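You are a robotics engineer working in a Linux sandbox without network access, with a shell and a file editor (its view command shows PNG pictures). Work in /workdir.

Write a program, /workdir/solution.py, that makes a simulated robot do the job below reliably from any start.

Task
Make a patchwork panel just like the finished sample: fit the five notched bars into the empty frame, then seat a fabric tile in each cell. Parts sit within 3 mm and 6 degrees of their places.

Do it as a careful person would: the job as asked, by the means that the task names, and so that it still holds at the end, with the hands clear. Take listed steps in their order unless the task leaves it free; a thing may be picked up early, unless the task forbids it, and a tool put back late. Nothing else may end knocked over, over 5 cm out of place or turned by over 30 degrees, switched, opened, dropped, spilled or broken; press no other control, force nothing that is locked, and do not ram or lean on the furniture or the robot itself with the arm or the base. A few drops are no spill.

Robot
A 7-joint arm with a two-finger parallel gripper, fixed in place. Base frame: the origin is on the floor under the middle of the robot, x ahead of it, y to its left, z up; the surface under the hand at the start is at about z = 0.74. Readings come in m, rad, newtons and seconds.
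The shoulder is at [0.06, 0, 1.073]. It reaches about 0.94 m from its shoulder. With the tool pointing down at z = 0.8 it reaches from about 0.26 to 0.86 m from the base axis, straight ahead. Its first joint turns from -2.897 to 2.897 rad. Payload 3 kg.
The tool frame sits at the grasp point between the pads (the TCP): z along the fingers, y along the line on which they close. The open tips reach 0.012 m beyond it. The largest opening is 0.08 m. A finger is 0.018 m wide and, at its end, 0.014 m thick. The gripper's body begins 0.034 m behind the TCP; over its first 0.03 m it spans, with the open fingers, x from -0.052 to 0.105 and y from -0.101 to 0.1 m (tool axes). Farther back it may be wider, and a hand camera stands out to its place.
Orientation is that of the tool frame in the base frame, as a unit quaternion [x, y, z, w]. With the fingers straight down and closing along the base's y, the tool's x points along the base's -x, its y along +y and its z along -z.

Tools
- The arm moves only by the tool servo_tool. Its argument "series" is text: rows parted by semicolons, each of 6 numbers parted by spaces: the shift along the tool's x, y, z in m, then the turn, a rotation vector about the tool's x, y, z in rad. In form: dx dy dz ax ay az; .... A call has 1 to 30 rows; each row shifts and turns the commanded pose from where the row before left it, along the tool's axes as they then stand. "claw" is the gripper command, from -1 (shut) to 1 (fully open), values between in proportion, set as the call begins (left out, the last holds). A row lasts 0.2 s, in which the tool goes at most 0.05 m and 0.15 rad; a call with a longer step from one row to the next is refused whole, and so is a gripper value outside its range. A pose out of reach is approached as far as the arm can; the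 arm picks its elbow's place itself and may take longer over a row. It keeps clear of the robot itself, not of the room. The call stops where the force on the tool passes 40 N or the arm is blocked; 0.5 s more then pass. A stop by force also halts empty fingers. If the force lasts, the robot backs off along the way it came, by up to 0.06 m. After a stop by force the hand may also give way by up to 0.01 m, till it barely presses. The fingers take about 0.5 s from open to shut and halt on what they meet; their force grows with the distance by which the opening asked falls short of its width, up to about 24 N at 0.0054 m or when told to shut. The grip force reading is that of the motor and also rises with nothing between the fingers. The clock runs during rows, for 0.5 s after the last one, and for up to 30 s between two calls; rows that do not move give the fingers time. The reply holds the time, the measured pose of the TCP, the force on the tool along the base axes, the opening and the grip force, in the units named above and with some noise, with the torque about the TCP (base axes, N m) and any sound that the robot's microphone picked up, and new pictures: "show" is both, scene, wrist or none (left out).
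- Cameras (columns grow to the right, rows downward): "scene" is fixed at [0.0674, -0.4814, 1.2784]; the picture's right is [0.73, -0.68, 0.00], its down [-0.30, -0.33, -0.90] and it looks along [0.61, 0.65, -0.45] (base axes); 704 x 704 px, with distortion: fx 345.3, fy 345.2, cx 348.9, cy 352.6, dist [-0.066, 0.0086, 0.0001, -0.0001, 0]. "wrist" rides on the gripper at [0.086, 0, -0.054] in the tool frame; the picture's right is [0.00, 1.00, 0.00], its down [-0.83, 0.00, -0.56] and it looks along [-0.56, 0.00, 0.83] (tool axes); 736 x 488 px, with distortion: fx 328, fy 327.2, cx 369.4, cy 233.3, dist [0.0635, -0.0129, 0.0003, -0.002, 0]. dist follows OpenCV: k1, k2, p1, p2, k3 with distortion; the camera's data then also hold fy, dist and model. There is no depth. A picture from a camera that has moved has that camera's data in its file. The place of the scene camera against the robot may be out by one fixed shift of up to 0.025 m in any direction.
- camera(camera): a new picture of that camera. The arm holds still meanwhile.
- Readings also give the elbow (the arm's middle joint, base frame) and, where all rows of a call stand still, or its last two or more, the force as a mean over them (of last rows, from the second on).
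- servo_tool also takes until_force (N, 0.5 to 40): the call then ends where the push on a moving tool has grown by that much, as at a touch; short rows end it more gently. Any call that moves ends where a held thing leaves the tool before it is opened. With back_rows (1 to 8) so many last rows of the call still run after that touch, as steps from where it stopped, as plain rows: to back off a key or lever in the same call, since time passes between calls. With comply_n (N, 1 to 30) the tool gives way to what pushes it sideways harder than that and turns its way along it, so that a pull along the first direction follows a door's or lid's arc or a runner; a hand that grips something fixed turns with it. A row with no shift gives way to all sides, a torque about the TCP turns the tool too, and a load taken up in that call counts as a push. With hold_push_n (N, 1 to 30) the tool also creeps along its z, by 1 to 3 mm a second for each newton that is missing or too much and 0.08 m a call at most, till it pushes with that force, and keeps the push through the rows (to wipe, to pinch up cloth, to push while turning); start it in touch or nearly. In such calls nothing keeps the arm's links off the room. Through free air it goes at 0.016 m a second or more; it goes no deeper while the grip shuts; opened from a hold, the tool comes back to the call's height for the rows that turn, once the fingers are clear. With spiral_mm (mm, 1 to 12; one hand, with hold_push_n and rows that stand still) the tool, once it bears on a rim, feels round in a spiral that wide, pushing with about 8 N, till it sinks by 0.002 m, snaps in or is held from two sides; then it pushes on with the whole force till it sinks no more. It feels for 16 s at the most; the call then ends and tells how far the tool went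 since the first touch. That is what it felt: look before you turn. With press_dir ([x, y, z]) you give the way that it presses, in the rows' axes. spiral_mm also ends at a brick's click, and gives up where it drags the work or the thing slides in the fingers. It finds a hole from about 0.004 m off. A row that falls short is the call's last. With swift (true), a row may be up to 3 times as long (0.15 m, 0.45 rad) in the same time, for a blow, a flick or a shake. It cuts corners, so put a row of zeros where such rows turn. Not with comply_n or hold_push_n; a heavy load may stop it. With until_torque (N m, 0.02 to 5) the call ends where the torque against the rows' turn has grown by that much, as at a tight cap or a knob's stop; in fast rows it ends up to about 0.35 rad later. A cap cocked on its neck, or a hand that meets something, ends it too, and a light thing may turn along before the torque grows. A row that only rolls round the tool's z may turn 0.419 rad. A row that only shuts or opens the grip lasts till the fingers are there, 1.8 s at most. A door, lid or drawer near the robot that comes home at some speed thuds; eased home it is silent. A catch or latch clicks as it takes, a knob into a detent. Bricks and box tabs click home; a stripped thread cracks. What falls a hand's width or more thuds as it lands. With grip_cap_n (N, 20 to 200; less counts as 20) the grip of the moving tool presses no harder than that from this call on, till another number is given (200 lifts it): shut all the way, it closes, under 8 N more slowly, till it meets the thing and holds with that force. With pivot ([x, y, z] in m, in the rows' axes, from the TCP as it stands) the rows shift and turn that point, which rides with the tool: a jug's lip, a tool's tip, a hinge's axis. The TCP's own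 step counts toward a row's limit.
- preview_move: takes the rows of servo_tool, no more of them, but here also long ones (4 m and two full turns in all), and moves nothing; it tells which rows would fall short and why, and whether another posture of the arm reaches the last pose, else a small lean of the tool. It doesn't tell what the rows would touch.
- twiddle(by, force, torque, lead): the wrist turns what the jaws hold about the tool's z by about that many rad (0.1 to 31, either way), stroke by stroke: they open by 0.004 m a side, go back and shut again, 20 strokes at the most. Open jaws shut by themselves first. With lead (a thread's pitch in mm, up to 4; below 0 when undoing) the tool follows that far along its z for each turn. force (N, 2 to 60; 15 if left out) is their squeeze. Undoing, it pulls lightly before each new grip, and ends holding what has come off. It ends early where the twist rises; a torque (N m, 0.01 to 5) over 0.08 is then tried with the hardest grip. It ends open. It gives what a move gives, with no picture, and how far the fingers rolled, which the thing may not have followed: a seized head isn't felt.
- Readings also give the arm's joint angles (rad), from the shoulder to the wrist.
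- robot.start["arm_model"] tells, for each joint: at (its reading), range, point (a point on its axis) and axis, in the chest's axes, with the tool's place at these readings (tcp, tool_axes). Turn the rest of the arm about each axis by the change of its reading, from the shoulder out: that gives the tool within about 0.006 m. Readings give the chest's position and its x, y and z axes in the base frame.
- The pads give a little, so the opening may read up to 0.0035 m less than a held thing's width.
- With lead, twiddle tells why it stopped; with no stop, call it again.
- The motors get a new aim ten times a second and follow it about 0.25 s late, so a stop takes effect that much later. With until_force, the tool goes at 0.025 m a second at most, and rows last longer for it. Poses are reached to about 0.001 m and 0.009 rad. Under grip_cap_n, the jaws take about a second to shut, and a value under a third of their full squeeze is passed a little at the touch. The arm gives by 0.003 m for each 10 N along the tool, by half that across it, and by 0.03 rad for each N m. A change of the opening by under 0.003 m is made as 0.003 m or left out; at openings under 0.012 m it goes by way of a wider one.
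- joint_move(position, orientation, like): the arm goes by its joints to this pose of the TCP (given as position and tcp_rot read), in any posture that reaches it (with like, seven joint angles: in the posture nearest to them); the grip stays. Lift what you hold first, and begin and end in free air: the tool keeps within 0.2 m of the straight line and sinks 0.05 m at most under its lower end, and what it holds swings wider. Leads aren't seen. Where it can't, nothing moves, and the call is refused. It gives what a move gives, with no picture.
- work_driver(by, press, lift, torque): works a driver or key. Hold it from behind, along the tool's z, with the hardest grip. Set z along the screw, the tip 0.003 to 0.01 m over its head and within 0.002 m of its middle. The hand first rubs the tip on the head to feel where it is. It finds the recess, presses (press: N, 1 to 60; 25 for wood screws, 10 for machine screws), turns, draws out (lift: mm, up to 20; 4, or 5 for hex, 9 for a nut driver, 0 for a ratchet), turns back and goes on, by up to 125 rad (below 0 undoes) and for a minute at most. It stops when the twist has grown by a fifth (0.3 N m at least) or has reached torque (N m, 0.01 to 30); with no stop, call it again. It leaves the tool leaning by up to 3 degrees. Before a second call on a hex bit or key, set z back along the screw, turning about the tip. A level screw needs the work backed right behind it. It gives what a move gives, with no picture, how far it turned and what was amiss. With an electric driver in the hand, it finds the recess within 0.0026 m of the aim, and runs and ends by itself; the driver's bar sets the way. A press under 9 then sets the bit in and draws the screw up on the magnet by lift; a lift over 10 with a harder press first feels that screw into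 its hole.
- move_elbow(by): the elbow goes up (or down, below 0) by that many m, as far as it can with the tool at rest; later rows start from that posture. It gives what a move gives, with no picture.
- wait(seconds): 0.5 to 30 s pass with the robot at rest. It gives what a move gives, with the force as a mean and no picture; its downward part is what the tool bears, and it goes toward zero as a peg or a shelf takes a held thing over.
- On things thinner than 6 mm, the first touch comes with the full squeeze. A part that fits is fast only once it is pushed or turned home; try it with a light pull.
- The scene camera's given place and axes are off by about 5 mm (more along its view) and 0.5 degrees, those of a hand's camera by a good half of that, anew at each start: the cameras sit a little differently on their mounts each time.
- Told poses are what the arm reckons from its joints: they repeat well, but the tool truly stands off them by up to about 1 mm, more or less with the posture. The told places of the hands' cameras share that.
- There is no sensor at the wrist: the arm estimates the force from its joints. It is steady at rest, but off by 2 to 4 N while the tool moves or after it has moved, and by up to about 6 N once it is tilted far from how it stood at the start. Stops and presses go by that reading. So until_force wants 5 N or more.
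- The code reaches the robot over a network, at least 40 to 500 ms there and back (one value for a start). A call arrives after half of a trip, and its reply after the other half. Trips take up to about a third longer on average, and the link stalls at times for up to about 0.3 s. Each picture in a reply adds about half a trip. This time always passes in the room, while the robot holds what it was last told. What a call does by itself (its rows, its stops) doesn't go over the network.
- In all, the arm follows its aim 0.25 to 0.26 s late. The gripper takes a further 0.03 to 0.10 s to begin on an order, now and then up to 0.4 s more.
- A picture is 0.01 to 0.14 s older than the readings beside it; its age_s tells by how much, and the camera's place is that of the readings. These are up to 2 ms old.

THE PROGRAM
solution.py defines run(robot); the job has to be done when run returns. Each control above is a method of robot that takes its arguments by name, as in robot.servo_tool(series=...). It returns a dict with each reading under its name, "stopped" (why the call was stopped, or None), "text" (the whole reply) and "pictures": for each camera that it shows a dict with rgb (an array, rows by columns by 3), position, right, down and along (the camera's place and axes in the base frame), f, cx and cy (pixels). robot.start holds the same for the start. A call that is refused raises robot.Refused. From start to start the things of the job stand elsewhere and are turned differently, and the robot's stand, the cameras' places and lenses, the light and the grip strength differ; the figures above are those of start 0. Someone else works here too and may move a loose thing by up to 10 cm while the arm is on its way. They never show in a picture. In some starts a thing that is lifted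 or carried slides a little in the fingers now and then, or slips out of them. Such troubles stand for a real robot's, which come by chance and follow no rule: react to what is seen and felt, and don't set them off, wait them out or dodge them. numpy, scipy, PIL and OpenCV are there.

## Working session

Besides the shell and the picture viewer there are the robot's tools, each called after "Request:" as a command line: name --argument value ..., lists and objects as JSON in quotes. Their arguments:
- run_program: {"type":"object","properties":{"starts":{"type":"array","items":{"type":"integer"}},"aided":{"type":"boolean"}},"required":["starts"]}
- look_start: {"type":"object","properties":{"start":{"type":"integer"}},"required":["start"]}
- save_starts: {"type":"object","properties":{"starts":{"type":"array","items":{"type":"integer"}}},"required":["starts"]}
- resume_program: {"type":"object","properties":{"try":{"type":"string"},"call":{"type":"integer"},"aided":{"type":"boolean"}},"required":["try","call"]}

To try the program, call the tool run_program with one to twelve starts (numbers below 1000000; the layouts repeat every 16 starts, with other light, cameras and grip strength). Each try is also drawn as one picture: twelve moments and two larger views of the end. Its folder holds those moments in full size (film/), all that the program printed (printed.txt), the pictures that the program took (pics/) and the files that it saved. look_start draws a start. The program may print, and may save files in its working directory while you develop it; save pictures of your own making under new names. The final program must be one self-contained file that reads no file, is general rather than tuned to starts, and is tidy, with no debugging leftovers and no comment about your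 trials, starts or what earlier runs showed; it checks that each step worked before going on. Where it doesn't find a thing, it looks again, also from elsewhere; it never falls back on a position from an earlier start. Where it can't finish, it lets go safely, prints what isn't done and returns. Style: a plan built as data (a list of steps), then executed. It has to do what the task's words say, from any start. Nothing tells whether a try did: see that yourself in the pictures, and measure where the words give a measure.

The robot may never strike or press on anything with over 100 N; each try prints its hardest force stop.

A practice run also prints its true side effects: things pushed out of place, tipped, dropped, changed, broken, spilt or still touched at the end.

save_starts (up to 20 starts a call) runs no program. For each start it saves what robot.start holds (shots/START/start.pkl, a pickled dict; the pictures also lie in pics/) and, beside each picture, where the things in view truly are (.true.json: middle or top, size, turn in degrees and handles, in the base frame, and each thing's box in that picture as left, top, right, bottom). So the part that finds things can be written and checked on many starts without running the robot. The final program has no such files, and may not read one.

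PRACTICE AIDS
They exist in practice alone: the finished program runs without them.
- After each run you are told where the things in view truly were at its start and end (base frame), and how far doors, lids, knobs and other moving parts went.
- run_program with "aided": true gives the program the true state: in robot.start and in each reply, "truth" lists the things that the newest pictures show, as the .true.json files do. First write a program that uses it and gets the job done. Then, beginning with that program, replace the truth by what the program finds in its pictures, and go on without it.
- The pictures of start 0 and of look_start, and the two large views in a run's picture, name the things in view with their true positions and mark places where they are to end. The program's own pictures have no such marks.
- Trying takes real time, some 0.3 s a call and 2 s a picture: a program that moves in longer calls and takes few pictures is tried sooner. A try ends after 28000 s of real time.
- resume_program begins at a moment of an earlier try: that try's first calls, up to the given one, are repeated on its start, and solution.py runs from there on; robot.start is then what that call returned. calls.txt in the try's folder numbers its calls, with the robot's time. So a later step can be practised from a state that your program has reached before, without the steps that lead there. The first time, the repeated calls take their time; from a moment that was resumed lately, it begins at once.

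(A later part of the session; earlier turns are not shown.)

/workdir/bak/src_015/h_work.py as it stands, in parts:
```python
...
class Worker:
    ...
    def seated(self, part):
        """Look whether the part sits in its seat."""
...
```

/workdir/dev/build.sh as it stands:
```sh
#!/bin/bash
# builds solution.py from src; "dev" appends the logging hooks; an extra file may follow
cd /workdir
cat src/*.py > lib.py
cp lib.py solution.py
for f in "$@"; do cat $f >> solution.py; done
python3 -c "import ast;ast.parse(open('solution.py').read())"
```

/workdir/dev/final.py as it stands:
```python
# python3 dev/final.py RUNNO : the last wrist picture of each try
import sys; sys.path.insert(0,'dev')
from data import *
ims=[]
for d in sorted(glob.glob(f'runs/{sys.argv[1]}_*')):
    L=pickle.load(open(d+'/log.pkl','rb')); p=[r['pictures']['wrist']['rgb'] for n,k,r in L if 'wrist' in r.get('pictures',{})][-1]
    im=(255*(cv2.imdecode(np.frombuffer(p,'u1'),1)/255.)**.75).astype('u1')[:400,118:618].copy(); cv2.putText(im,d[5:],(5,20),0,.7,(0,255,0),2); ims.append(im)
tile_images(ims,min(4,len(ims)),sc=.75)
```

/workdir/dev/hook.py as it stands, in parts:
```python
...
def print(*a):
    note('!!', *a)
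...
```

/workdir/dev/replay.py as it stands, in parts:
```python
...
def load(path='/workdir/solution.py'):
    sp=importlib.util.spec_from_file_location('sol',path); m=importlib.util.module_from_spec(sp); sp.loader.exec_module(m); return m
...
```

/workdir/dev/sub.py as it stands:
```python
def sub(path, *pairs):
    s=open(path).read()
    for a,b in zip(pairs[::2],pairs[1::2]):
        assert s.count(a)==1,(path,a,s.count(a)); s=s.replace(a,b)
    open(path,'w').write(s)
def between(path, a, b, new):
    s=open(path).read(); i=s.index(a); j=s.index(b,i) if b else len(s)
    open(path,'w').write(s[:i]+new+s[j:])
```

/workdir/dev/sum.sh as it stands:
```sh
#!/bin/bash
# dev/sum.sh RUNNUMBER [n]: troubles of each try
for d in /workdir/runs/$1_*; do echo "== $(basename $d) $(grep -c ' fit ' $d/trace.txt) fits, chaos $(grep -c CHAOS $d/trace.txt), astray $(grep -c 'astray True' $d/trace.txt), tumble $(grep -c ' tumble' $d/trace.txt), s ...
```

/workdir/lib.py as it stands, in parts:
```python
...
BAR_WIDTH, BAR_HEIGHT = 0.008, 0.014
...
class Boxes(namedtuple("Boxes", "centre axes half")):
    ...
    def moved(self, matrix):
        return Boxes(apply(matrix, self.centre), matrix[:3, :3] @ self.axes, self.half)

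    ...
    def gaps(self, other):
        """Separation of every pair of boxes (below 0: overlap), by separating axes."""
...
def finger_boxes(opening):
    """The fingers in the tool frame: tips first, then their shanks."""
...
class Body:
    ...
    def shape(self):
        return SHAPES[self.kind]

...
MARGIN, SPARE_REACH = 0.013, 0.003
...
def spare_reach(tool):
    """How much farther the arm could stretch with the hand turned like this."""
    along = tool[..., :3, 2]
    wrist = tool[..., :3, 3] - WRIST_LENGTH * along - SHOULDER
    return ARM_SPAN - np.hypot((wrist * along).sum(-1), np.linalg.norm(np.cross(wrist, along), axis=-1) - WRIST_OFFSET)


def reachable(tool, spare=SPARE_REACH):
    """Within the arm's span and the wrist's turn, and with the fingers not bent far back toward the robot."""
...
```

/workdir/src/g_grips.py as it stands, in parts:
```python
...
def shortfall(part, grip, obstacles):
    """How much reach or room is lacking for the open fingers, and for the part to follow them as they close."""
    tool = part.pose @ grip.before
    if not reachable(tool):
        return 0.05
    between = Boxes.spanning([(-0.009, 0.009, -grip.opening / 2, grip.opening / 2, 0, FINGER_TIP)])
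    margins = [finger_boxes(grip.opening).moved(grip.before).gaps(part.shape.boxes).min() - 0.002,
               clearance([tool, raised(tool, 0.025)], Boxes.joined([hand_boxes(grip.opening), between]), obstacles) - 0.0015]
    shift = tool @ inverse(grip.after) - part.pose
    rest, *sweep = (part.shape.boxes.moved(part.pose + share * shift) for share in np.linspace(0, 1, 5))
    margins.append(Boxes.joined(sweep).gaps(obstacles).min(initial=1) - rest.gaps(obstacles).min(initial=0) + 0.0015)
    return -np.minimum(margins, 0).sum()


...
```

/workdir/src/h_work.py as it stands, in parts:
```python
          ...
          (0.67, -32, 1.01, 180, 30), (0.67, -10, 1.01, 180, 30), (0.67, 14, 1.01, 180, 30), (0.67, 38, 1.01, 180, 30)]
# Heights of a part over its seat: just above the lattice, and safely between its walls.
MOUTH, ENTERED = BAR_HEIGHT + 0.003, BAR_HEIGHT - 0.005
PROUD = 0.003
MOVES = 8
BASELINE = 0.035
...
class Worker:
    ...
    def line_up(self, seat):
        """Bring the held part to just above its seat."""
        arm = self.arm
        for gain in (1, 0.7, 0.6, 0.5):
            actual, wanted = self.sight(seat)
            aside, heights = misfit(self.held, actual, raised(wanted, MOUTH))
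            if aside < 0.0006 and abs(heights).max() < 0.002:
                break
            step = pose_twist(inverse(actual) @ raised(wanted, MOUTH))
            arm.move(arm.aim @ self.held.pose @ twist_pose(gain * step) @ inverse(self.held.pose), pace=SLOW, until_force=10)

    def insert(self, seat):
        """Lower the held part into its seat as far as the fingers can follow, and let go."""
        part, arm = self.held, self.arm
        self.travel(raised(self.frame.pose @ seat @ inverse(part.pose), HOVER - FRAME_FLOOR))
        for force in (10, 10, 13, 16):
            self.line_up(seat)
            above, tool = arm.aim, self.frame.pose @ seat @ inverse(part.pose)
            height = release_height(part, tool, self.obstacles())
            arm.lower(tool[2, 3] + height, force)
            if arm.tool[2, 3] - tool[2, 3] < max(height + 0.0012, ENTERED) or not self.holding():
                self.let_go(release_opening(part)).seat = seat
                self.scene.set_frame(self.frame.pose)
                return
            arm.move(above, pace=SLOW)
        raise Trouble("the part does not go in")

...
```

```bash
cd /workdir && cp -r src bak/src_pre032 && python3 - <<'E'
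import sys; sys.path.insert(0,'dev')
from sub import *
sub('src/h_work.py',
 "for gain in (1, 0.7, 0.6, 0.5):", "for gain in (1, 0.7, 0.6, 0.5, 0.5, 0.5):",
 """# Heights of a part over its seat: just above the lattice, and safely between its walls.
MOUTH, ENTERED = BAR_HEIGHT + 0.003, BAR_HEIGHT - 0.005
PROUD = 0.003
""", """# Heights of a part over its seat: just above the lattice, and the most that counts as seated.
MOUTH, PROUD = BAR_HEIGHT + 0.003, 0.003
# Attempts to lower a part in: the force, and the height over its seat at which it may be let go.
INSERTIONS = ((10, 0.004), (10, 0.004), (13, 0.009), (16, 0.009))
""",
 "for force in (10, 10, 13, 16):", "for force, entered in INSERTIONS:",
 "max(height + 0.0012, ENTERED)", "max(height + 0.0012, entered)")
sub('src/g_grips.py',
 """    if not reachable(tool):
        return 0.05
""", """    if not reachable(tool, 0):
        return 0.05
""",
 """    margins = [finger_boxes(grip.opening).moved(grip.before).gaps(part.shape.boxes).min() - 0.002,
""", """    margins = [spare_reach(tool) - SPARE_REACH,
               finger_boxes(grip.opening).moved(grip.before).gaps(part.shape.boxes).min() - 0.002,
""")
E
grep -n ENTERED src/*.py; dev/build.sh dev/hook.py && echo ok
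```

```text
ok
```

Request:
run_program --starts '[42,43,44,45,46,47,48,49]'

```text
start 42: the program ran to its end; ended at 907 s after 533 calls; force stops 0; side effects: none; picture: runs/032_start42/film.png
truly, at the start (base frame, m): empty panel frame middle [0.675, -0.016, 0.752], turned -175.0 degrees; long lattice bar middle [0.867, 0.306, 0.762], turned -100.0 degrees; long lattice bar middle [0.828, 0.314, 0.762], turned -100.0 degrees; short lattice bar middle [0.789, 0.321, 0.762], turned -100.0 degrees; short lattice bar middle [0.749, 0.328, 0.762], turned -100.0 degrees; short lattice bar middle [0.71, 0.335, 0.762], turned -100.0 degrees; red fabric tile middle [0.442, 0.104, 0.752], turned -161.0 degrees; two-colour fabric tile middle [0.347, -0.257, 0.752], turned 85.0 degrees; two-colour fabric tile middle [0.873, -0.251, 0.752], turned -29.0 degrees; red fabric tile middle [0.52, -0.232, 0.752], turned -160.0 degrees; yellow fabric tile middle [0.451, 0.324, 0.752], turned -159.0 degrees; blue fabric tile middle [0.624, -0.425, 0.752], turned -123.0 degrees; blue fabric tile middle [0.619, 0.518, 0.752], turned 30.0 degrees; yellow fabric tile middle [0.695, -0.188, 0.752], turned -5.0 degrees; red fabric tile middle [0.487, -0.392, 0.752], turned 127.0 degrees; two-colour fabric tile middle [0.777, -0.222, 0.752], turned 40.0 degrees
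truly, at the end (base frame, m):

start 43: the program ran to its end; ended at 955 s after 565 calls; force stops 0; side effects: none; picture: runs/032_start43/film.png
truly, at the start (base frame, m): empty panel frame middle [0.673, 0.106, 0.752], turned 15.0 degrees; long lattice bar middle [0.849, 0.365, 0.747], turned -125.0 degrees; long lattice bar middle [0.433, 0.26, 0.747], turned 1.0 degrees; short lattice bar middle [0.691, 0.371, 0.762], turned -90.0 degrees; short lattice bar middle [0.651, 0.371, 0.762], turned -90.0 degrees; short lattice bar middle [0.611, 0.37, 0.762], turned -90.0 degrees; red fabric tile middle [0.438, -0.07, 0.752], turned -139.0 degrees; two-colour fabric tile middle [0.792, -0.215, 0.752], turned 97.0 degrees; two-colour fabric tile middle [0.699, -0.417, 0.752], turned 147.0 degrees; red fabric tile middle [0.713, -0.165, 0.752], turned 142.0 degrees; yellow fabric tile middle [0.448, 0.32, 0.752], turned -58.0 degrees; blue fabric tile middle [0.635, -0.143, 0.752], turned 5.0 degrees; blue fabric tile middle [0.416, 0.188, 0.752], turned 101.0 degrees; yellow fabric tile middle [0.445, -0.237, 0.752], turned 95.0 degrees; red fabric tile middle [0.598, -0.254, 0.752], turned -150.0 degrees; two-colour fabric tile middle [0.863, -0.304, 0.752], turned 0.0 degrees
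truly, at the end (base frame, m):

start 44: the program ran to its end; ended at 926 s after 523 calls; force stops 0; side effects: none; picture: runs/032_start44/film.png
truly, at the start (base frame, m): empty panel frame middle [0.477, 0.027, 0.752], turned 57.0 degrees; long lattice bar middle [0.765, 0.326, 0.762], turned -84.0 degrees; long lattice bar middle [0.725, 0.322, 0.762], turned -84.0 degrees; short lattice bar middle [0.686, 0.317, 0.762], turned -84.0 degrees; short lattice bar middle [0.646, 0.313, 0.762], turned -84.0 degrees; short lattice bar middle [0.606, 0.309, 0.762], turned -84.0 degrees; red fabric tile middle [0.685, -0.016, 0.752], turned 153.0 degrees; two-colour fabric tile middle [0.671, -0.352, 0.752], turned 85.0 degrees; two-colour fabric tile middle [0.484, -0.183, 0.752], turned 61.0 degrees; red fabric tile middle [0.763, -0.437, 0.752], turned 151.0 degrees; yellow fabric tile middle [0.469, 0.28, 0.752], turned 77.0 degrees; blue fabric tile middle [0.377, -0.205, 0.752], turned 122.0 degrees; blue fabric tile middle [0.57, 0.471, 0.752], turned -86.0 degrees; yellow fabric tile middle [0.864, -0.26, 0.752], turned -128.0 degrees; red fabric tile middle [0.776, -0.137, 0.752], turned 6.0 degrees; two-colour fabric tile middle [0.472, -0.335, 0.752], turned 48.0 degrees
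truly, at the end (base frame, m):

start 45: the program ran to its end; ended at 917 s after 476 calls; force stops 0; side effects: none; picture: runs/032_start45/film.png
truly, at the start (base frame, m): empty panel frame middle [0.628, 0.029, 0.752], turned 162.0 degrees; long lattice bar middle [0.74, 0.322, 0.762], turned -85.0 degrees; long lattice bar middle [0.7, 0.318, 0.762], turned -85.0 degrees; short lattice bar middle [0.661, 0.315, 0.762], turned -85.0 degrees; short lattice bar middle [0.621, 0.312, 0.762], turned -85.0 degrees; short lattice bar middle [0.581, 0.308, 0.762], turned -85.0 degrees; red fabric tile middle [0.779, -0.232, 0.752], turned -57.0 degrees; two-colour fabric tile middle [0.664, -0.171, 0.752], turned -122.0 degrees; two-colour fabric tile middle [0.566, -0.206, 0.752], turned -96.0 degrees; red fabric tile middle [0.695, -0.297, 0.752], turned 122.0 degrees; yellow fabric tile middle [0.385, 0.383, 0.752], turned 32.0 degrees; blue fabric tile middle [0.693, -0.402, 0.752], turned -5.0 degrees; blue fabric tile middle [0.604, 0.48, 0.752], turned 116.0 degrees; yellow fabric tile middle [0.411, -0.354, 0.752], turned 98.0 degrees; red fabric tile middle [0.611, -0.352, 0.752], turned 54.0 degrees; two-colour fabric tile middle [0.615, -0.278, 0.752], turned -87.0 degrees
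truly, at the end (base frame, m): empty panel frame middle [0.628, 0.029, 0.752], turned 162.0 degrees; long lattice bar middle [0.637, 0.056, 0.757], turned -18.0 degrees; long lattice bar middle [0.62, 0.002, 0.757], turned -18.0 degrees; short lattice bar middle [0.683, 0.011, 0.757], turned -108.0 degrees; short lattice bar middle [0.628, 0.029, 0.757], turned -108.0 degrees; short lattice bar middle [0.574, 0.046, 0.757], turned -108.0 degrees; red fabric tile middle [0.727, 0.057, 0.762], turned -18.0 degrees; two-colour fabric tile middle [0.618, 0.092, 0.762], turned 72.0 degrees; two-colour fabric tile middle [0.673, 0.074, 0.762], turned -18.0 degrees; red fabric tile middle [0.692, -0.051, 0.762], turned 162.0 degrees; yellow fabric tile middle [0.71, 0.003, 0.762], turned 72.0 degrees; blue fabric tile middle [0.601, 0.038, 0.762], turned -17.0 degrees; blue fabric tile middle [0.656, 0.02, 0.762], turned 72.0 degrees; yellow fabric tile middle [0.546, 0.056, 0.762], turned 72.0 degrees; red fabric tile middle [0.564, 0.11, 0.762], turned 72.0 degrees; two-colour fabric tile middle [0.584, -0.017, 0.762], turned 162.0 degrees

start 46: the program ran to its end; ended at 895 s after 563 calls; force stops 0; side effects: none; picture: runs/032_start46/film.png
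truly, at the start (base frame, m): empty panel frame middle [0.724, -0.064, 0.752], turned -90.0 degrees; long lattice bar middle [0.723, 0.239, 0.762], turned -86.0 degrees; long lattice bar middle [0.684, 0.236, 0.762], turned -86.0 degrees; short lattice bar middle [0.644, 0.233, 0.762], turned -86.0 degrees; short lattice bar middle [0.604, 0.23, 0.762], turned -86.0 degrees; short lattice bar middle [0.564, 0.227, 0.762], turned -86.0 degrees; red fabric tile middle [0.678, -0.302, 0.752], turned 26.0 degrees; two-colour fabric tile middle [0.819, -0.346, 0.752], turned -100.0 degrees; two-colour fabric tile middle [0.669, -0.454, 0.752], turned -90.0 degrees; red fabric tile middle [0.402, -0.191, 0.752], turned -174.0 degrees; yellow fabric tile middle [0.614, 0.371, 0.752], turned -26.0 degrees; blue fabric tile middle [0.57, -0.367, 0.752], turned -172.0 degrees; blue fabric tile middle [0.908, 0.106, 0.752], turned 92.0 degrees; yellow fabric tile middle [0.572, -0.499, 0.752], turned -170.0 degrees; red fabric tile middle [0.504, -0.156, 0.752], turned -110.0 degrees; two-colour fabric tile middle [0.487, -0.251, 0.752], turned 72.0 degrees
truly, at the end (base frame, m):

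start 47: the program ran to its end; ended at 935 s after 527 calls; force stops 1, the hardest at 40 N; side effects: none; picture: runs/032_start47/film.png
truly, at the start (base frame, m): empty panel frame middle [0.739, 0.045, 0.752], turned -74.0 degrees; long lattice bar middle [0.597, 0.436, 0.747], turned -104.0 degrees; long lattice bar middle [0.577, 0.136, 0.747], turned 96.0 degrees; short lattice bar middle [0.842, 0.326, 0.762], turned -118.0 degrees; short lattice bar middle [0.806, 0.345, 0.762], turned -118.0 degrees; short lattice bar middle [0.771, 0.363, 0.762], turned -118.0 degrees; red fabric tile middle [0.557, -0.196, 0.752], turned 136.0 degrees; two-colour fabric tile middle [0.759, -0.162, 0.752], turned -101.0 degrees; two-colour fabric tile middle [0.412, -0.091, 0.752], turned 140.0 degrees; red fabric tile middle [0.548, -0.05, 0.752], turned -72.0 degrees; yellow fabric tile middle [0.396, 0.027, 0.752], turned 36.0 degrees; blue fabric tile middle [0.399, -0.232, 0.752], turned 79.0 degrees; blue fabric tile middle [0.508, 0.04, 0.752], turned 94.0 degrees; yellow fabric tile middle [0.721, -0.398, 0.752], turned -134.0 degrees; red fabric tile middle [0.603, -0.419, 0.752], turned -27.0 degrees; two-colour fabric tile middle [0.761, -0.296, 0.752], turned -12.0 degrees
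truly, at the end (base frame, m): empty panel frame middle [0.74, 0.046, 0.752], turned -74.0 degrees; long lattice bar middle [0.768, 0.054, 0.757], turned -74.0 degrees; long lattice bar middle [0.713, 0.038, 0.757], turned 106.0 degrees; short lattice bar middle [0.756, -0.009, 0.757], turned -164.0 degrees; short lattice bar middle [0.74, 0.046, 0.757], turned -164.0 degrees; short lattice bar middle [0.724, 0.101, 0.757], turned -164.0 degrees; red fabric tile middle [0.709, -0.052, 0.762], turned 106.0 degrees; two-colour fabric tile middle [0.678, 0.057, 0.762], turned 106.0 degrees; two-colour fabric tile middle [0.694, 0.002, 0.762], turned -164.0 degrees; red fabric tile middle [0.772, 0.144, 0.762], turned -73.0 degrees; yellow fabric tile middle [0.716, 0.128, 0.762], turned 106.0 degrees; blue fabric tile middle [0.748, 0.018, 0.762], turned 16.0 degrees; blue fabric tile middle [0.732, 0.073, 0.762], turned 105.0 degrees; yellow fabric tile middle [0.764, -0.037, 0.762], turned -164.0 degrees; red fabric tile middle [0.819, -0.021, 0.762], turned 17.0 degrees; two-colour fabric tile middle [0.788, 0.089, 0.762], turned 16.0 degrees

start 48: the program ran to its end; ended at 855 s after 503 calls; force stops 0; side effects: none; picture: runs/032_start48/film.png
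truly, at the start (base frame, m): empty panel frame middle [0.671, 0.051, 0.752], turned -84.0 degrees; long lattice bar middle [0.767, 0.216, 0.747], turned -1.0 degrees; long lattice bar middle [0.724, 0.381, 0.762], turned -92.0 degrees; short lattice bar middle [0.684, 0.383, 0.762], turned -92.0 degrees; short lattice bar middle [0.644, 0.384, 0.762], turned -92.0 degrees; short lattice bar middle [0.604, 0.386, 0.762], turned -92.0 degrees; red fabric tile middle [0.512, -0.323, 0.752], turned -147.0 degrees; two-colour fabric tile middle [0.483, -0.128, 0.752], turned 163.0 degrees; two-colour fabric tile middle [0.648, -0.149, 0.752], turned 127.0 degrees; red fabric tile middle [0.537, -0.215, 0.752], turned -29.0 degrees; yellow fabric tile middle [0.408, 0.3, 0.752], turned 22.0 degrees; blue fabric tile middle [0.865, -0.121, 0.752], turned -108.0 degrees; blue fabric tile middle [0.43, 0.406, 0.752], turned -1.0 degrees; yellow fabric tile middle [0.338, -0.086, 0.752], turned -165.0 degrees; red fabric tile middle [0.468, -0.012, 0.752], turned -57.0 degrees; two-colour fabric tile middle [0.503, 0.194, 0.752], turned 129.0 degrees
truly, at the end (base frame, m):

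start 49: the program ran to its end; ended at 1105 s after 528 calls; force stops 0; side effects: none; picture: runs/032_start49/film.png
truly, at the start (base frame, m): empty panel frame middle [0.634, 0.037, 0.752], turned -92.0 degrees; long lattice bar middle [0.795, 0.338, 0.751], turned -149.0 degrees; long lattice bar middle [0.675, 0.319, 0.762], turned -90.0 degrees; short lattice bar middle [0.635, 0.319, 0.762], turned -90.0 degrees; short lattice bar middle [0.595, 0.319, 0.762], turned -90.0 degrees; short lattice bar middle [0.555, 0.318, 0.762], turned -90.0 degrees; red fabric tile middle [0.494, -0.374, 0.752], turned 96.0 degrees; two-colour fabric tile middle [0.701, -0.306, 0.752], turned 151.0 degrees; two-colour fabric tile middle [0.571, -0.258, 0.752], turned -146.0 degrees; red fabric tile middle [0.901, -0.165, 0.752], turned -8.0 degrees; yellow fabric tile middle [0.591, 0.45, 0.752], turned 97.0 degrees; blue fabric tile middle [0.473, -0.14, 0.752], turned 139.0 degrees; blue fabric tile middle [0.379, 0.241, 0.752], turned 96.0 degrees; yellow fabric tile middle [0.3, -0.135, 0.752], turned 95.0 degrees; red fabric tile middle [0.788, -0.108, 0.752], turned -13.0 degrees; two-colour fabric tile middle [0.723, -0.208, 0.752], turned 111.0 degrees
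truly, at the end (base frame, m):
```

```bash
cd /workdir && dev/sum.sh 032 8; python3 dev/final.py 032; grep -n -B25 -A25 'passed\|STOP the' runs/032_start47/trace.txt | cut -c1-170 | head -90
```

```text
== 032_start42 17 fits, chaos 0, astray 0, tumble 0, stand 0, survey 1,  533 END clock 906.7 cpu 37
 533 !! The panel is finished.
== 032_start43 17 fits, chaos 0, astray 0, tumble 0, stand 0, survey 1,  565 END clock 954.5 cpu 39
 565 !! The panel is finished.
== 032_start44 18 fits, chaos 0, astray 0, tumble 0, stand 0, survey 1,  523 END clock 925.7 cpu 36
 353 !! red-3,4: there is no room for the fingers
 523 !! The panel is finished.
== 032_start45 17 fits, chaos 0, astray 0, tumble 0, stand 0, survey 1,  476 END clock 916.5 cpu 21
 476 !! The panel is finished.
== 032_start46 18 fits, chaos 0, astray 0, tumble 0, stand 0, survey 1,  563 END clock 894.6 cpu 46
 214 !! two-colour-1,3: the part is not where it was
 563 !! The panel is finished.
== 032_start47 18 fits, chaos 0, astray 0, tumble 0, stand 0, survey 1,  527 END clock 934.9 cpu 35
 434 !! blue-2,3: the fingers did not close on the part
 527 !! The panel is finished.
== 032_start48 17 fits, chaos 0, astray 0, tumble 0, stand 0, survey 1,  503 END clock 854.8 cpu 36
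 503 !! The panel is finished.
== 032_start49 18 fits, chaos 0, astray 0, tumble 0, stand 0, survey 1,  528 END clock 1104.8 cpu 37
 487 !! yellow-2,4: the fingers did not close on the part
 528 !! The panel is finished.
35-  93   let_go 0.02
36-  96  press short(0.724 0.100 0.750 16)
37-  99   STOP stopped in row 13: touch [-1.2, 1.6, -0.7] 0.0
38- 100 fit short
39- 100  move_aside short(0.807 0.345 0.755 63)
40- 100   pick short(0.807 0.345 0.755 63) grip([-2. -0. 15.] o24 ypr[-0. -9.  0.])
41- 110    measure_held -> 0.96 w7.4 [0.4 0.0 0.5 | -0 -4 1]
42- 110   park
43- 114     STOP stopped in row 9: touch [-1.3, 1.6, 0.2] 0.0074
44- 115    lower -> 1.8
45- 115    let_go 0.02
46- 118  pick short(0.685 0.355 0.740 62) grip([-5.  0. 15.] o24 ypr[0. 0. 0.])
47- 128   measure_held -> 1.00 w7.2 [0.0 0.1 -0.9 | -0 3 1]
48- 128  insert
49- 130   sight -> 0.98 0.81 [-1.3 0.8 41.1 | -2 1 -3] hand [0.0 -0.0 -0.8 | 0 5 -1] F[-2.2, 1.0, -1.7]
50- 132   sight -> 0.98 0.85 [-0.2 -0.3 17.2 | -2 -1 -1] hand [-0.0 -0.0 -0.8 | 0 5 -1] F[0.0, 0.5, 0.0]
51- 133   lower -> -0.6
52- 133   let_go 0.02
53- 136  press short(0.740 0.045 0.750 16)
54- 139   STOP stopped in row 13: touch [-0.5, 2.0, 0.6] 0.0
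55- 140 fit short
56- 140  move_aside short(0.843 0.326 0.755 62)
57- 140   pick short(0.843 0.326 0.755 62) grip([-17.   1.  16.] o25 ypr[ -0. -16.  -1.])
58- 150    measure_held -> 0.92 w7.4 [-0.4 -0.0 1.0 | 1 0 -0]
59- 150   park
60: 154     STOP stopped in row 9: the force on the tool passed its limit at 40 N (the readings a [-0.9, 2.1, -0.6] 0.0074
61- 155    lower -> 1.6
62- 155    let_go 0.02
63- 158  pick short(0.685 0.330 0.740 62) grip([-5.  0. 15.] o24 ypr[0. 0. 0.])
64- 170   measure_held -> 0.92 w7.2 [0.0 0.1 -0.2 | -0 -0 0]
65- 170  insert
66- 172   sight -> 0.95 0.86 [-1.9 1.0 40.1 | 2 1 -6] hand [-0.0 -0.1 -0.1 | 0 0 -1] F[-0.6, 1.8, -0.3]
67- 174   sight -> 1.00 0.91 [0.2 -1.0 16.9 | -6 -1 5] hand [0.0 -0.0 -0.1 | 0 0 -1] F[-1.6, 1.0, -0.3]
68- 176   sight -> 0.98 0.87 [-0.4 0.3 17.2 | 3 3 2] hand [0.0 -0.0 -0.1 | 0 1 -1] F[-0.7, 0.5, -0.3]
69- 178   sight -> 1.00 0.81 [-0.4 0.1 17.0 | 3 1 4] hand [0.0 -0.0 -0.1 | 0 1 -1] F[-0.7, 0.5, -0.3]
70- 180   sight -> 0.97 0.84 [0.5 0.4 17.2 | 3 4 -7] hand [0.0 -0.0 -0.1 | 0 1 -1] F[-1.9, 0.8, -0.1]
71- 182   sight -> 0.98 0.91 [0.8 -0.3 16.7 | -5 -1 -3] hand [0.0 -0.0 -0.1 | 0 1 -1] F[-1.0, 1.3, -1.1]
72- 184   lower -> -0.2
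73- 184   let_go 0.02
74- 187  press short(0.755 -0.010 0.750 16)
75- 190   STOP stopped in row 13: touch [-0.9, 1.6, 0.0] 0.0
76- 191 fit red
77- 191  pick red(0.429 0.231 0.740 -6) grip([ 0.  0. 20.] o64 ypr[0. 0. 0.])
78- 201   measure_held -> 0.98 w47.2 [0.1 0.0 -0.1 | 0 9 -3]
79- 201  insert
80- 203   sight -> 1.00 0.93 [-0.9 0.9 40.1 | -4 2 -5] hand [-0.1 -0.0 0.0 | 0 1 -1] F[-0.5, 1.5, -0.5]
81- 205   sight -> 0.93 0.88 [-0.1 0.0 17.5 | 5 1 -6] hand [-0.1 -0.1 0.0 | 0 -1 -1] F[-0.2, 1.4, -0.7]
82- 206   lower -> -0.0
83- 206   let_go 0.05
84- 209  press red(0.661 0.111 0.750 16)
85- 212   STOP stopped in row 13: touch [-1.0, 0.5, 0.7] 0.0
```

View /tmp/a.png

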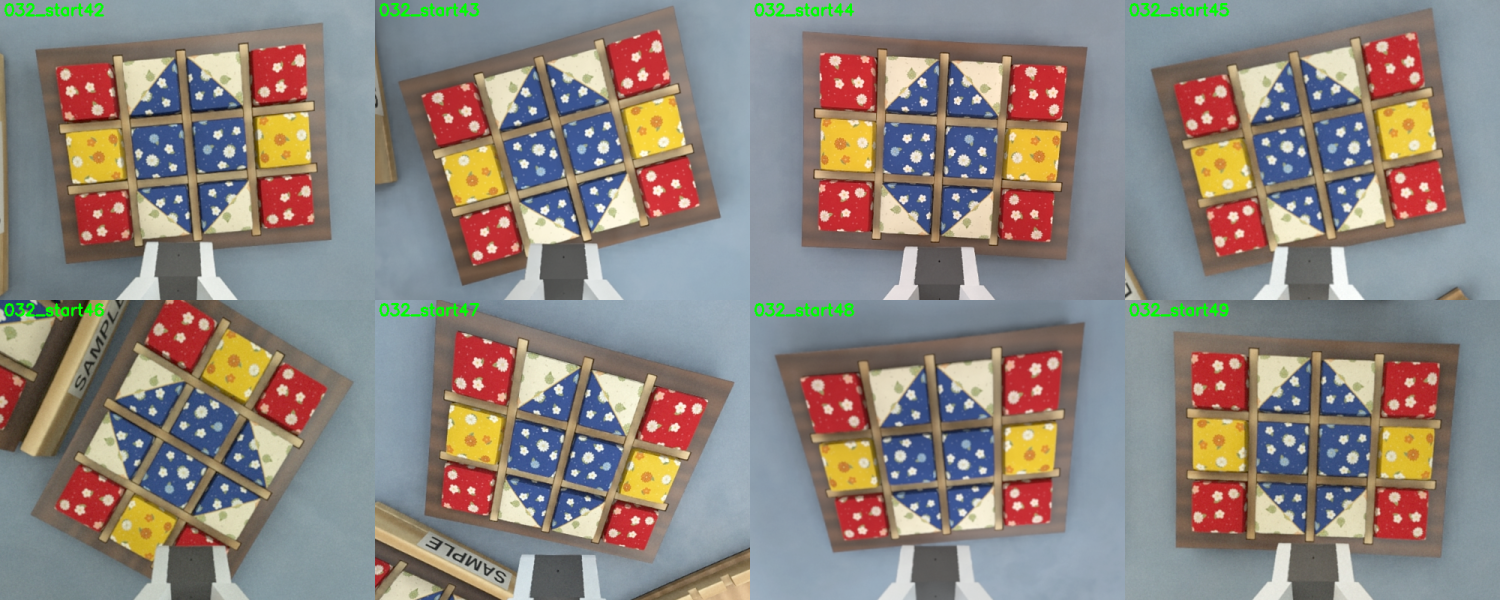

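```bash
cd /workdir && grep -n -B6 -A14 '!! blue' runs/032_start47/trace.txt | cut -c1-200; echo; grep -n -B6 -A14 '!! yellow' runs/032_start49/trace.txt | cut -c1-200; python3 - <<'E'
import pickle
L=pickle.load(open('runs/032_start47/log.pkl','rb'))
for i in range(152,157):
    n,k,r=L[i]; print(i,{a:b for a,b in k.items() if a!='series'},k['series'][:60],k['series'].count(';')+1,r['position'],r['force'],r['stopped'])
E
```

```text
182- 418   let_go 0.05
183- 421  press yellow(0.718 0.127 0.750 106)
184- 424   STOP stopped in row 13: touch [-0.4, 2.4, -1.8] 0.0
185- 425 fit blue
186- 425  pick blue(0.400 -0.233 0.740 -11) grip([ 0.  0. 20.] o64 ypr[90.  0.  0.])
187- 434   forget blue(0.400 -0.233 0.740 -11)
188: 434 !! blue tile in row 2, column 3: the fingers did not close on the part
189- 434 recover
190- 434  take_stock
191- 434   search
192- 444    add_any_part blue
193- 444    add_any_part -> blue(0.356 -0.313 0.740 166) astray False
194- 444 fit blue
195- 444  pick blue(0.356 -0.313 0.740 166) grip([ 0.  0. 20.] o64 ypr[-90.   0.   0.])
196- 454   measure_held -> 0.95 w47.2 [0.0 -0.5 -0.1 | -2 0 2]
197- 454  insert
198- 457   sight -> 0.98 0.81 [-0.4 -0.7 39.3 | 2 -0 12] hand [-0.1 -0.0 -0.0 | -2 0 -1] F[-1.1, 1.5, -0.5]
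199- 459   sight -> 0.88 0.75 [-0.3 -0.8 17.2 | -5 -2 -4] hand [-0.0 -0.0 -0.0 | -3 0 -1] F[-0.9, 2.1, -1.7]
200- 461   sight -> 0.88 0.74 [0.4 0.3 17.1 | 5 0 3] hand [-0.0 0.0 -0.0 | -1 1 0] F[-0.3, 1.5, -0.9]
201- 463   sight -> 0.90 0.73 [-0.5 0.1 17.1 | 5 0 4] hand [-0.0 0.0 -0.0 | -1 1 1] F[-0.5, 0.6, -1.8]
202- 464   lower -> 0.0

198- 469   let_go 0.05
199- 472  press blue(0.636 0.064 0.750 -2)
200- 475   STOP stopped in row 13: touch [-1.8, -1.0, 1.4] 0.0
201- 476 fit yellow
202- 476  pick yellow(0.591 0.448 0.740 6) grip([ 0.  0. 26.] o64 ypr[180.   0.   0.])
203- 487   forget yellow(0.592 0.449 0.740 7)
204: 487 !! yellow tile in row 2, column 4: the fingers did not close on the part
205- 487 recover
206- 487  take_stock
207- 487   search
208- 497    add_any_part yellow
209- 497    add_any_part -> yellow(0.673 0.477 0.740 98) astray False
210- 497 fit yellow
211- 497  pick yellow(0.673 0.477 0.740 98) grip([ 0.  0. 26.] o64 ypr[90.  0.  0.])
212- 507   measure_held -> 0.93 w47.0 [-0.3 0.5 -0.3 | 1 0 -1]
213- 507  insert
214- 510   sight -> 0.91 0.89 [-0.8 0.0 39.9 | -7 1 5] hand [0.0 -0.2 0.1 | -4 0 -0] F[-1.5, -0.5, 0.1]
215- 512   sight -> 0.95 0.88 [0.4 0.2 17.7 | 9 -1 -8] hand [0.0 -0.2 0.2 | 5 0 -0] F[-2.4, -0.6, 1.0]
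216- 514   sight -> 0.91 0.90 [0.4 0.2 17.7 | 10 -1 -9] hand [0.0 -0.2 0.2 | 5 1 -1] F[-2.4, -0.8, 1.0]
217- 516   sight -> 0.95 0.87 [-0.4 -0.7 16.7 | -2 1 -1] hand [0.0 -0.2 0.2 | 5 1 -1] F[-2.3, -0.8, 0.6]
218- 518   sight -> 0.93 0.93 [-0.4 0.4 17.4 | -2 1 -1] hand [0.0 -0.2 0.2 | 5 1 -1] F[-1.9, -0.9, 0.0]
152 {'show': 'wrist'} 0.000000 0.000000 0.000000 0.000000 0.000000 0.000000 1 [0.6765, 0.3155, 0.8046] [0.4, 1.3, 0.7] None
153 {} 0.004335 0.000012 0.016941 0.000338 0.000817 -0.000054; 0.00 2 [0.6773, 0.3165, 0.7699] [-0.3, 1.4, 0.7] None
154 {'until_force': 6} 0.000510 0.000004 0.001776 0.000000 0.000000 0.000000; 0.000 9 [0.678, 0.3169, 0.7552] [-0.9, 2.1, -0.6] stopped in row 9: the force on the tool passed its limit at 40 N (the readings are from after the stop); the commanded pose is now the measured one
155 {'until_force': 6} 0.000537 0.000011 0.001854 0.000000 0.000000 0.000000 1 [0.6781, 0.3169, 0.7549] [-2.4, 1.6, 3.2] None
156 {'claw': -0.41500000000000004} 0.000000 0.000000 0.000000 0.000000 0.000000 0.000000; 0.000 2 [0.6782, 0.3163, 0.7551] [1.4, 0.1, 2.6] None
```

```bash
cd /workdir && cat dev/pics.py | head -20; python3 dev/pics.py 032_start47 152 159 1 2>&1 | tail -3; python3 - <<'E'
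import pickle
L=pickle.load(open('runs/032_start47/log.pkl','rb'))
for i in range(150,162):
    n,k,r=L[i]; print(i,{a:b for a,b in k.items() if a!='series'},r['position'],r['tcp_rot'],r['force'],r['torque'],r.get('clock'))
print(L[154][2]['text'])
E
```

```text
# python3 dev/pics.py RUN i j k ... [scale] : pictures at (or just before) these calls
import sys; sys.path.insert(0,'dev')
from data import *
L=loadlog(sys.argv[1]); ims=[]; sc=1
for a in sys.argv[2:]:
    if '.' in a: sc=float(a); continue
    i=int(a)
    while 'wrist' not in L[i][2].get('pictures',{}): i-=1
    im=(255*(np.asarray(L[i][2]['pictures']['wrist']['rgb'])/255.)**.75).astype('u1'); cv2.putText(im,str(i),(5,20),0,.7,(0,255,0),2); ims.append(im)
tile_images(ims,2 if len(ims)<5 else 3,sc=sc)
150 {'show': 'wrist'} [0.8359, 0.3125, 0.8215] [-0.51, 0.849, 0.066, 0.122] [-2.0, 2.5, -0.2] [-0.34, -0.24, 0.0] 290.7
151 {} [0.6766, 0.3154, 0.8047] [-0.509, 0.849, 0.07, 0.125] [0.5, 1.3, 0.7] [-0.11, 0.02, 0.04] 294.9
152 {'show': 'wrist'} [0.6765, 0.3155, 0.8046] [-0.509, 0.849, 0.07, 0.125] [0.4, 1.3, 0.7] [-0.12, 0.01, 0.04] 295.8
153 {} [0.6773, 0.3165, 0.7699] [-0.51, 0.849, 0.071, 0.123] [-0.3, 1.4, 0.7] [-0.19, 0.04, 0.15] 297.2
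154 {'until_force': 6} [0.678, 0.3169, 0.7552] [-0.51, 0.849, 0.07, 0.122] [-0.9, 2.1, -0.6] [-0.09, -0.12, 0.03] 299.9
155 {'until_force': 6} [0.6781, 0.3169, 0.7549] [-0.51, 0.849, 0.07, 0.122] [-2.4, 1.6, 3.2] [-0.17, -0.01, 0.11] 300.8
156 {'claw': -0.41500000000000004} [0.6782, 0.3163, 0.7551] [-0.51, 0.849, 0.071, 0.123] [1.4, 0.1, 2.6] [0.02, -0.01, 0.14] 302.2
157 {} [0.6777, 0.3166, 0.7647] [-0.51, 0.849, 0.07, 0.122] [-0.1, 0.4, 0.3] [-0.18, 0.07, -0.04] 303.7
158 {} [0.677, 0.3162, 0.8147] [-0.51, 0.849, 0.07, 0.122] [-1.2, 0.1, -0.7] [0.0, -0.12, -0.03] 305.1
159 {} [0.682, 0.3253, 0.8149] [-0.514, 0.858, 0.001, -0.001] [-1.0, 3.0, -1.7] [-0.26, -0.08, -0.03] 307.1
160 {'claw': np.float64(-0.4)} [0.6821, 0.3252, 0.8149] [-0.514, 0.858, 0.002, 0.0] [-0.9, 3.0, -1.6] [-0.26, -0.09, -0.03] 308.2
161 {'show': 'wrist'} [0.6821, 0.3252, 0.8149] [-0.514, 0.858, 0.002, 0.0] [-1.0, 3.0, -1.5] [-0.25, -0.09, -0.02] 309.2
clock: 299.9
position: [0.678, 0.3169, 0.7552]
tcp_rot: [-0.51, 0.849, 0.07, 0.122]
force: [-0.9, 2.1, -0.6]
torque: [-0.09, -0.12, 0.03]
gripper_width: 0.0074
gripper_force: 40.4
joint angles: [0.141, 0.888, 0.326, 1.744, -0.194, 0.33, -0.579]
elbow: [0.3479, 0.0681, 1.2119]
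joints allow a turn about the tool's z of: [3.316, -3.491]
chest position: [-0.0002, 0.0001, 1.0729]
chest axes: [[1.0, 0.0, 0.0], [0.0, 1.0, 0.0], [0.0, 0.0, 1.0]]
stops so far: 1, the hardest at 40 N
stopped in row 9: the force on the tool passed its limit at 40 N (the readings are from after the stop); the commanded pose is now the measured one
```

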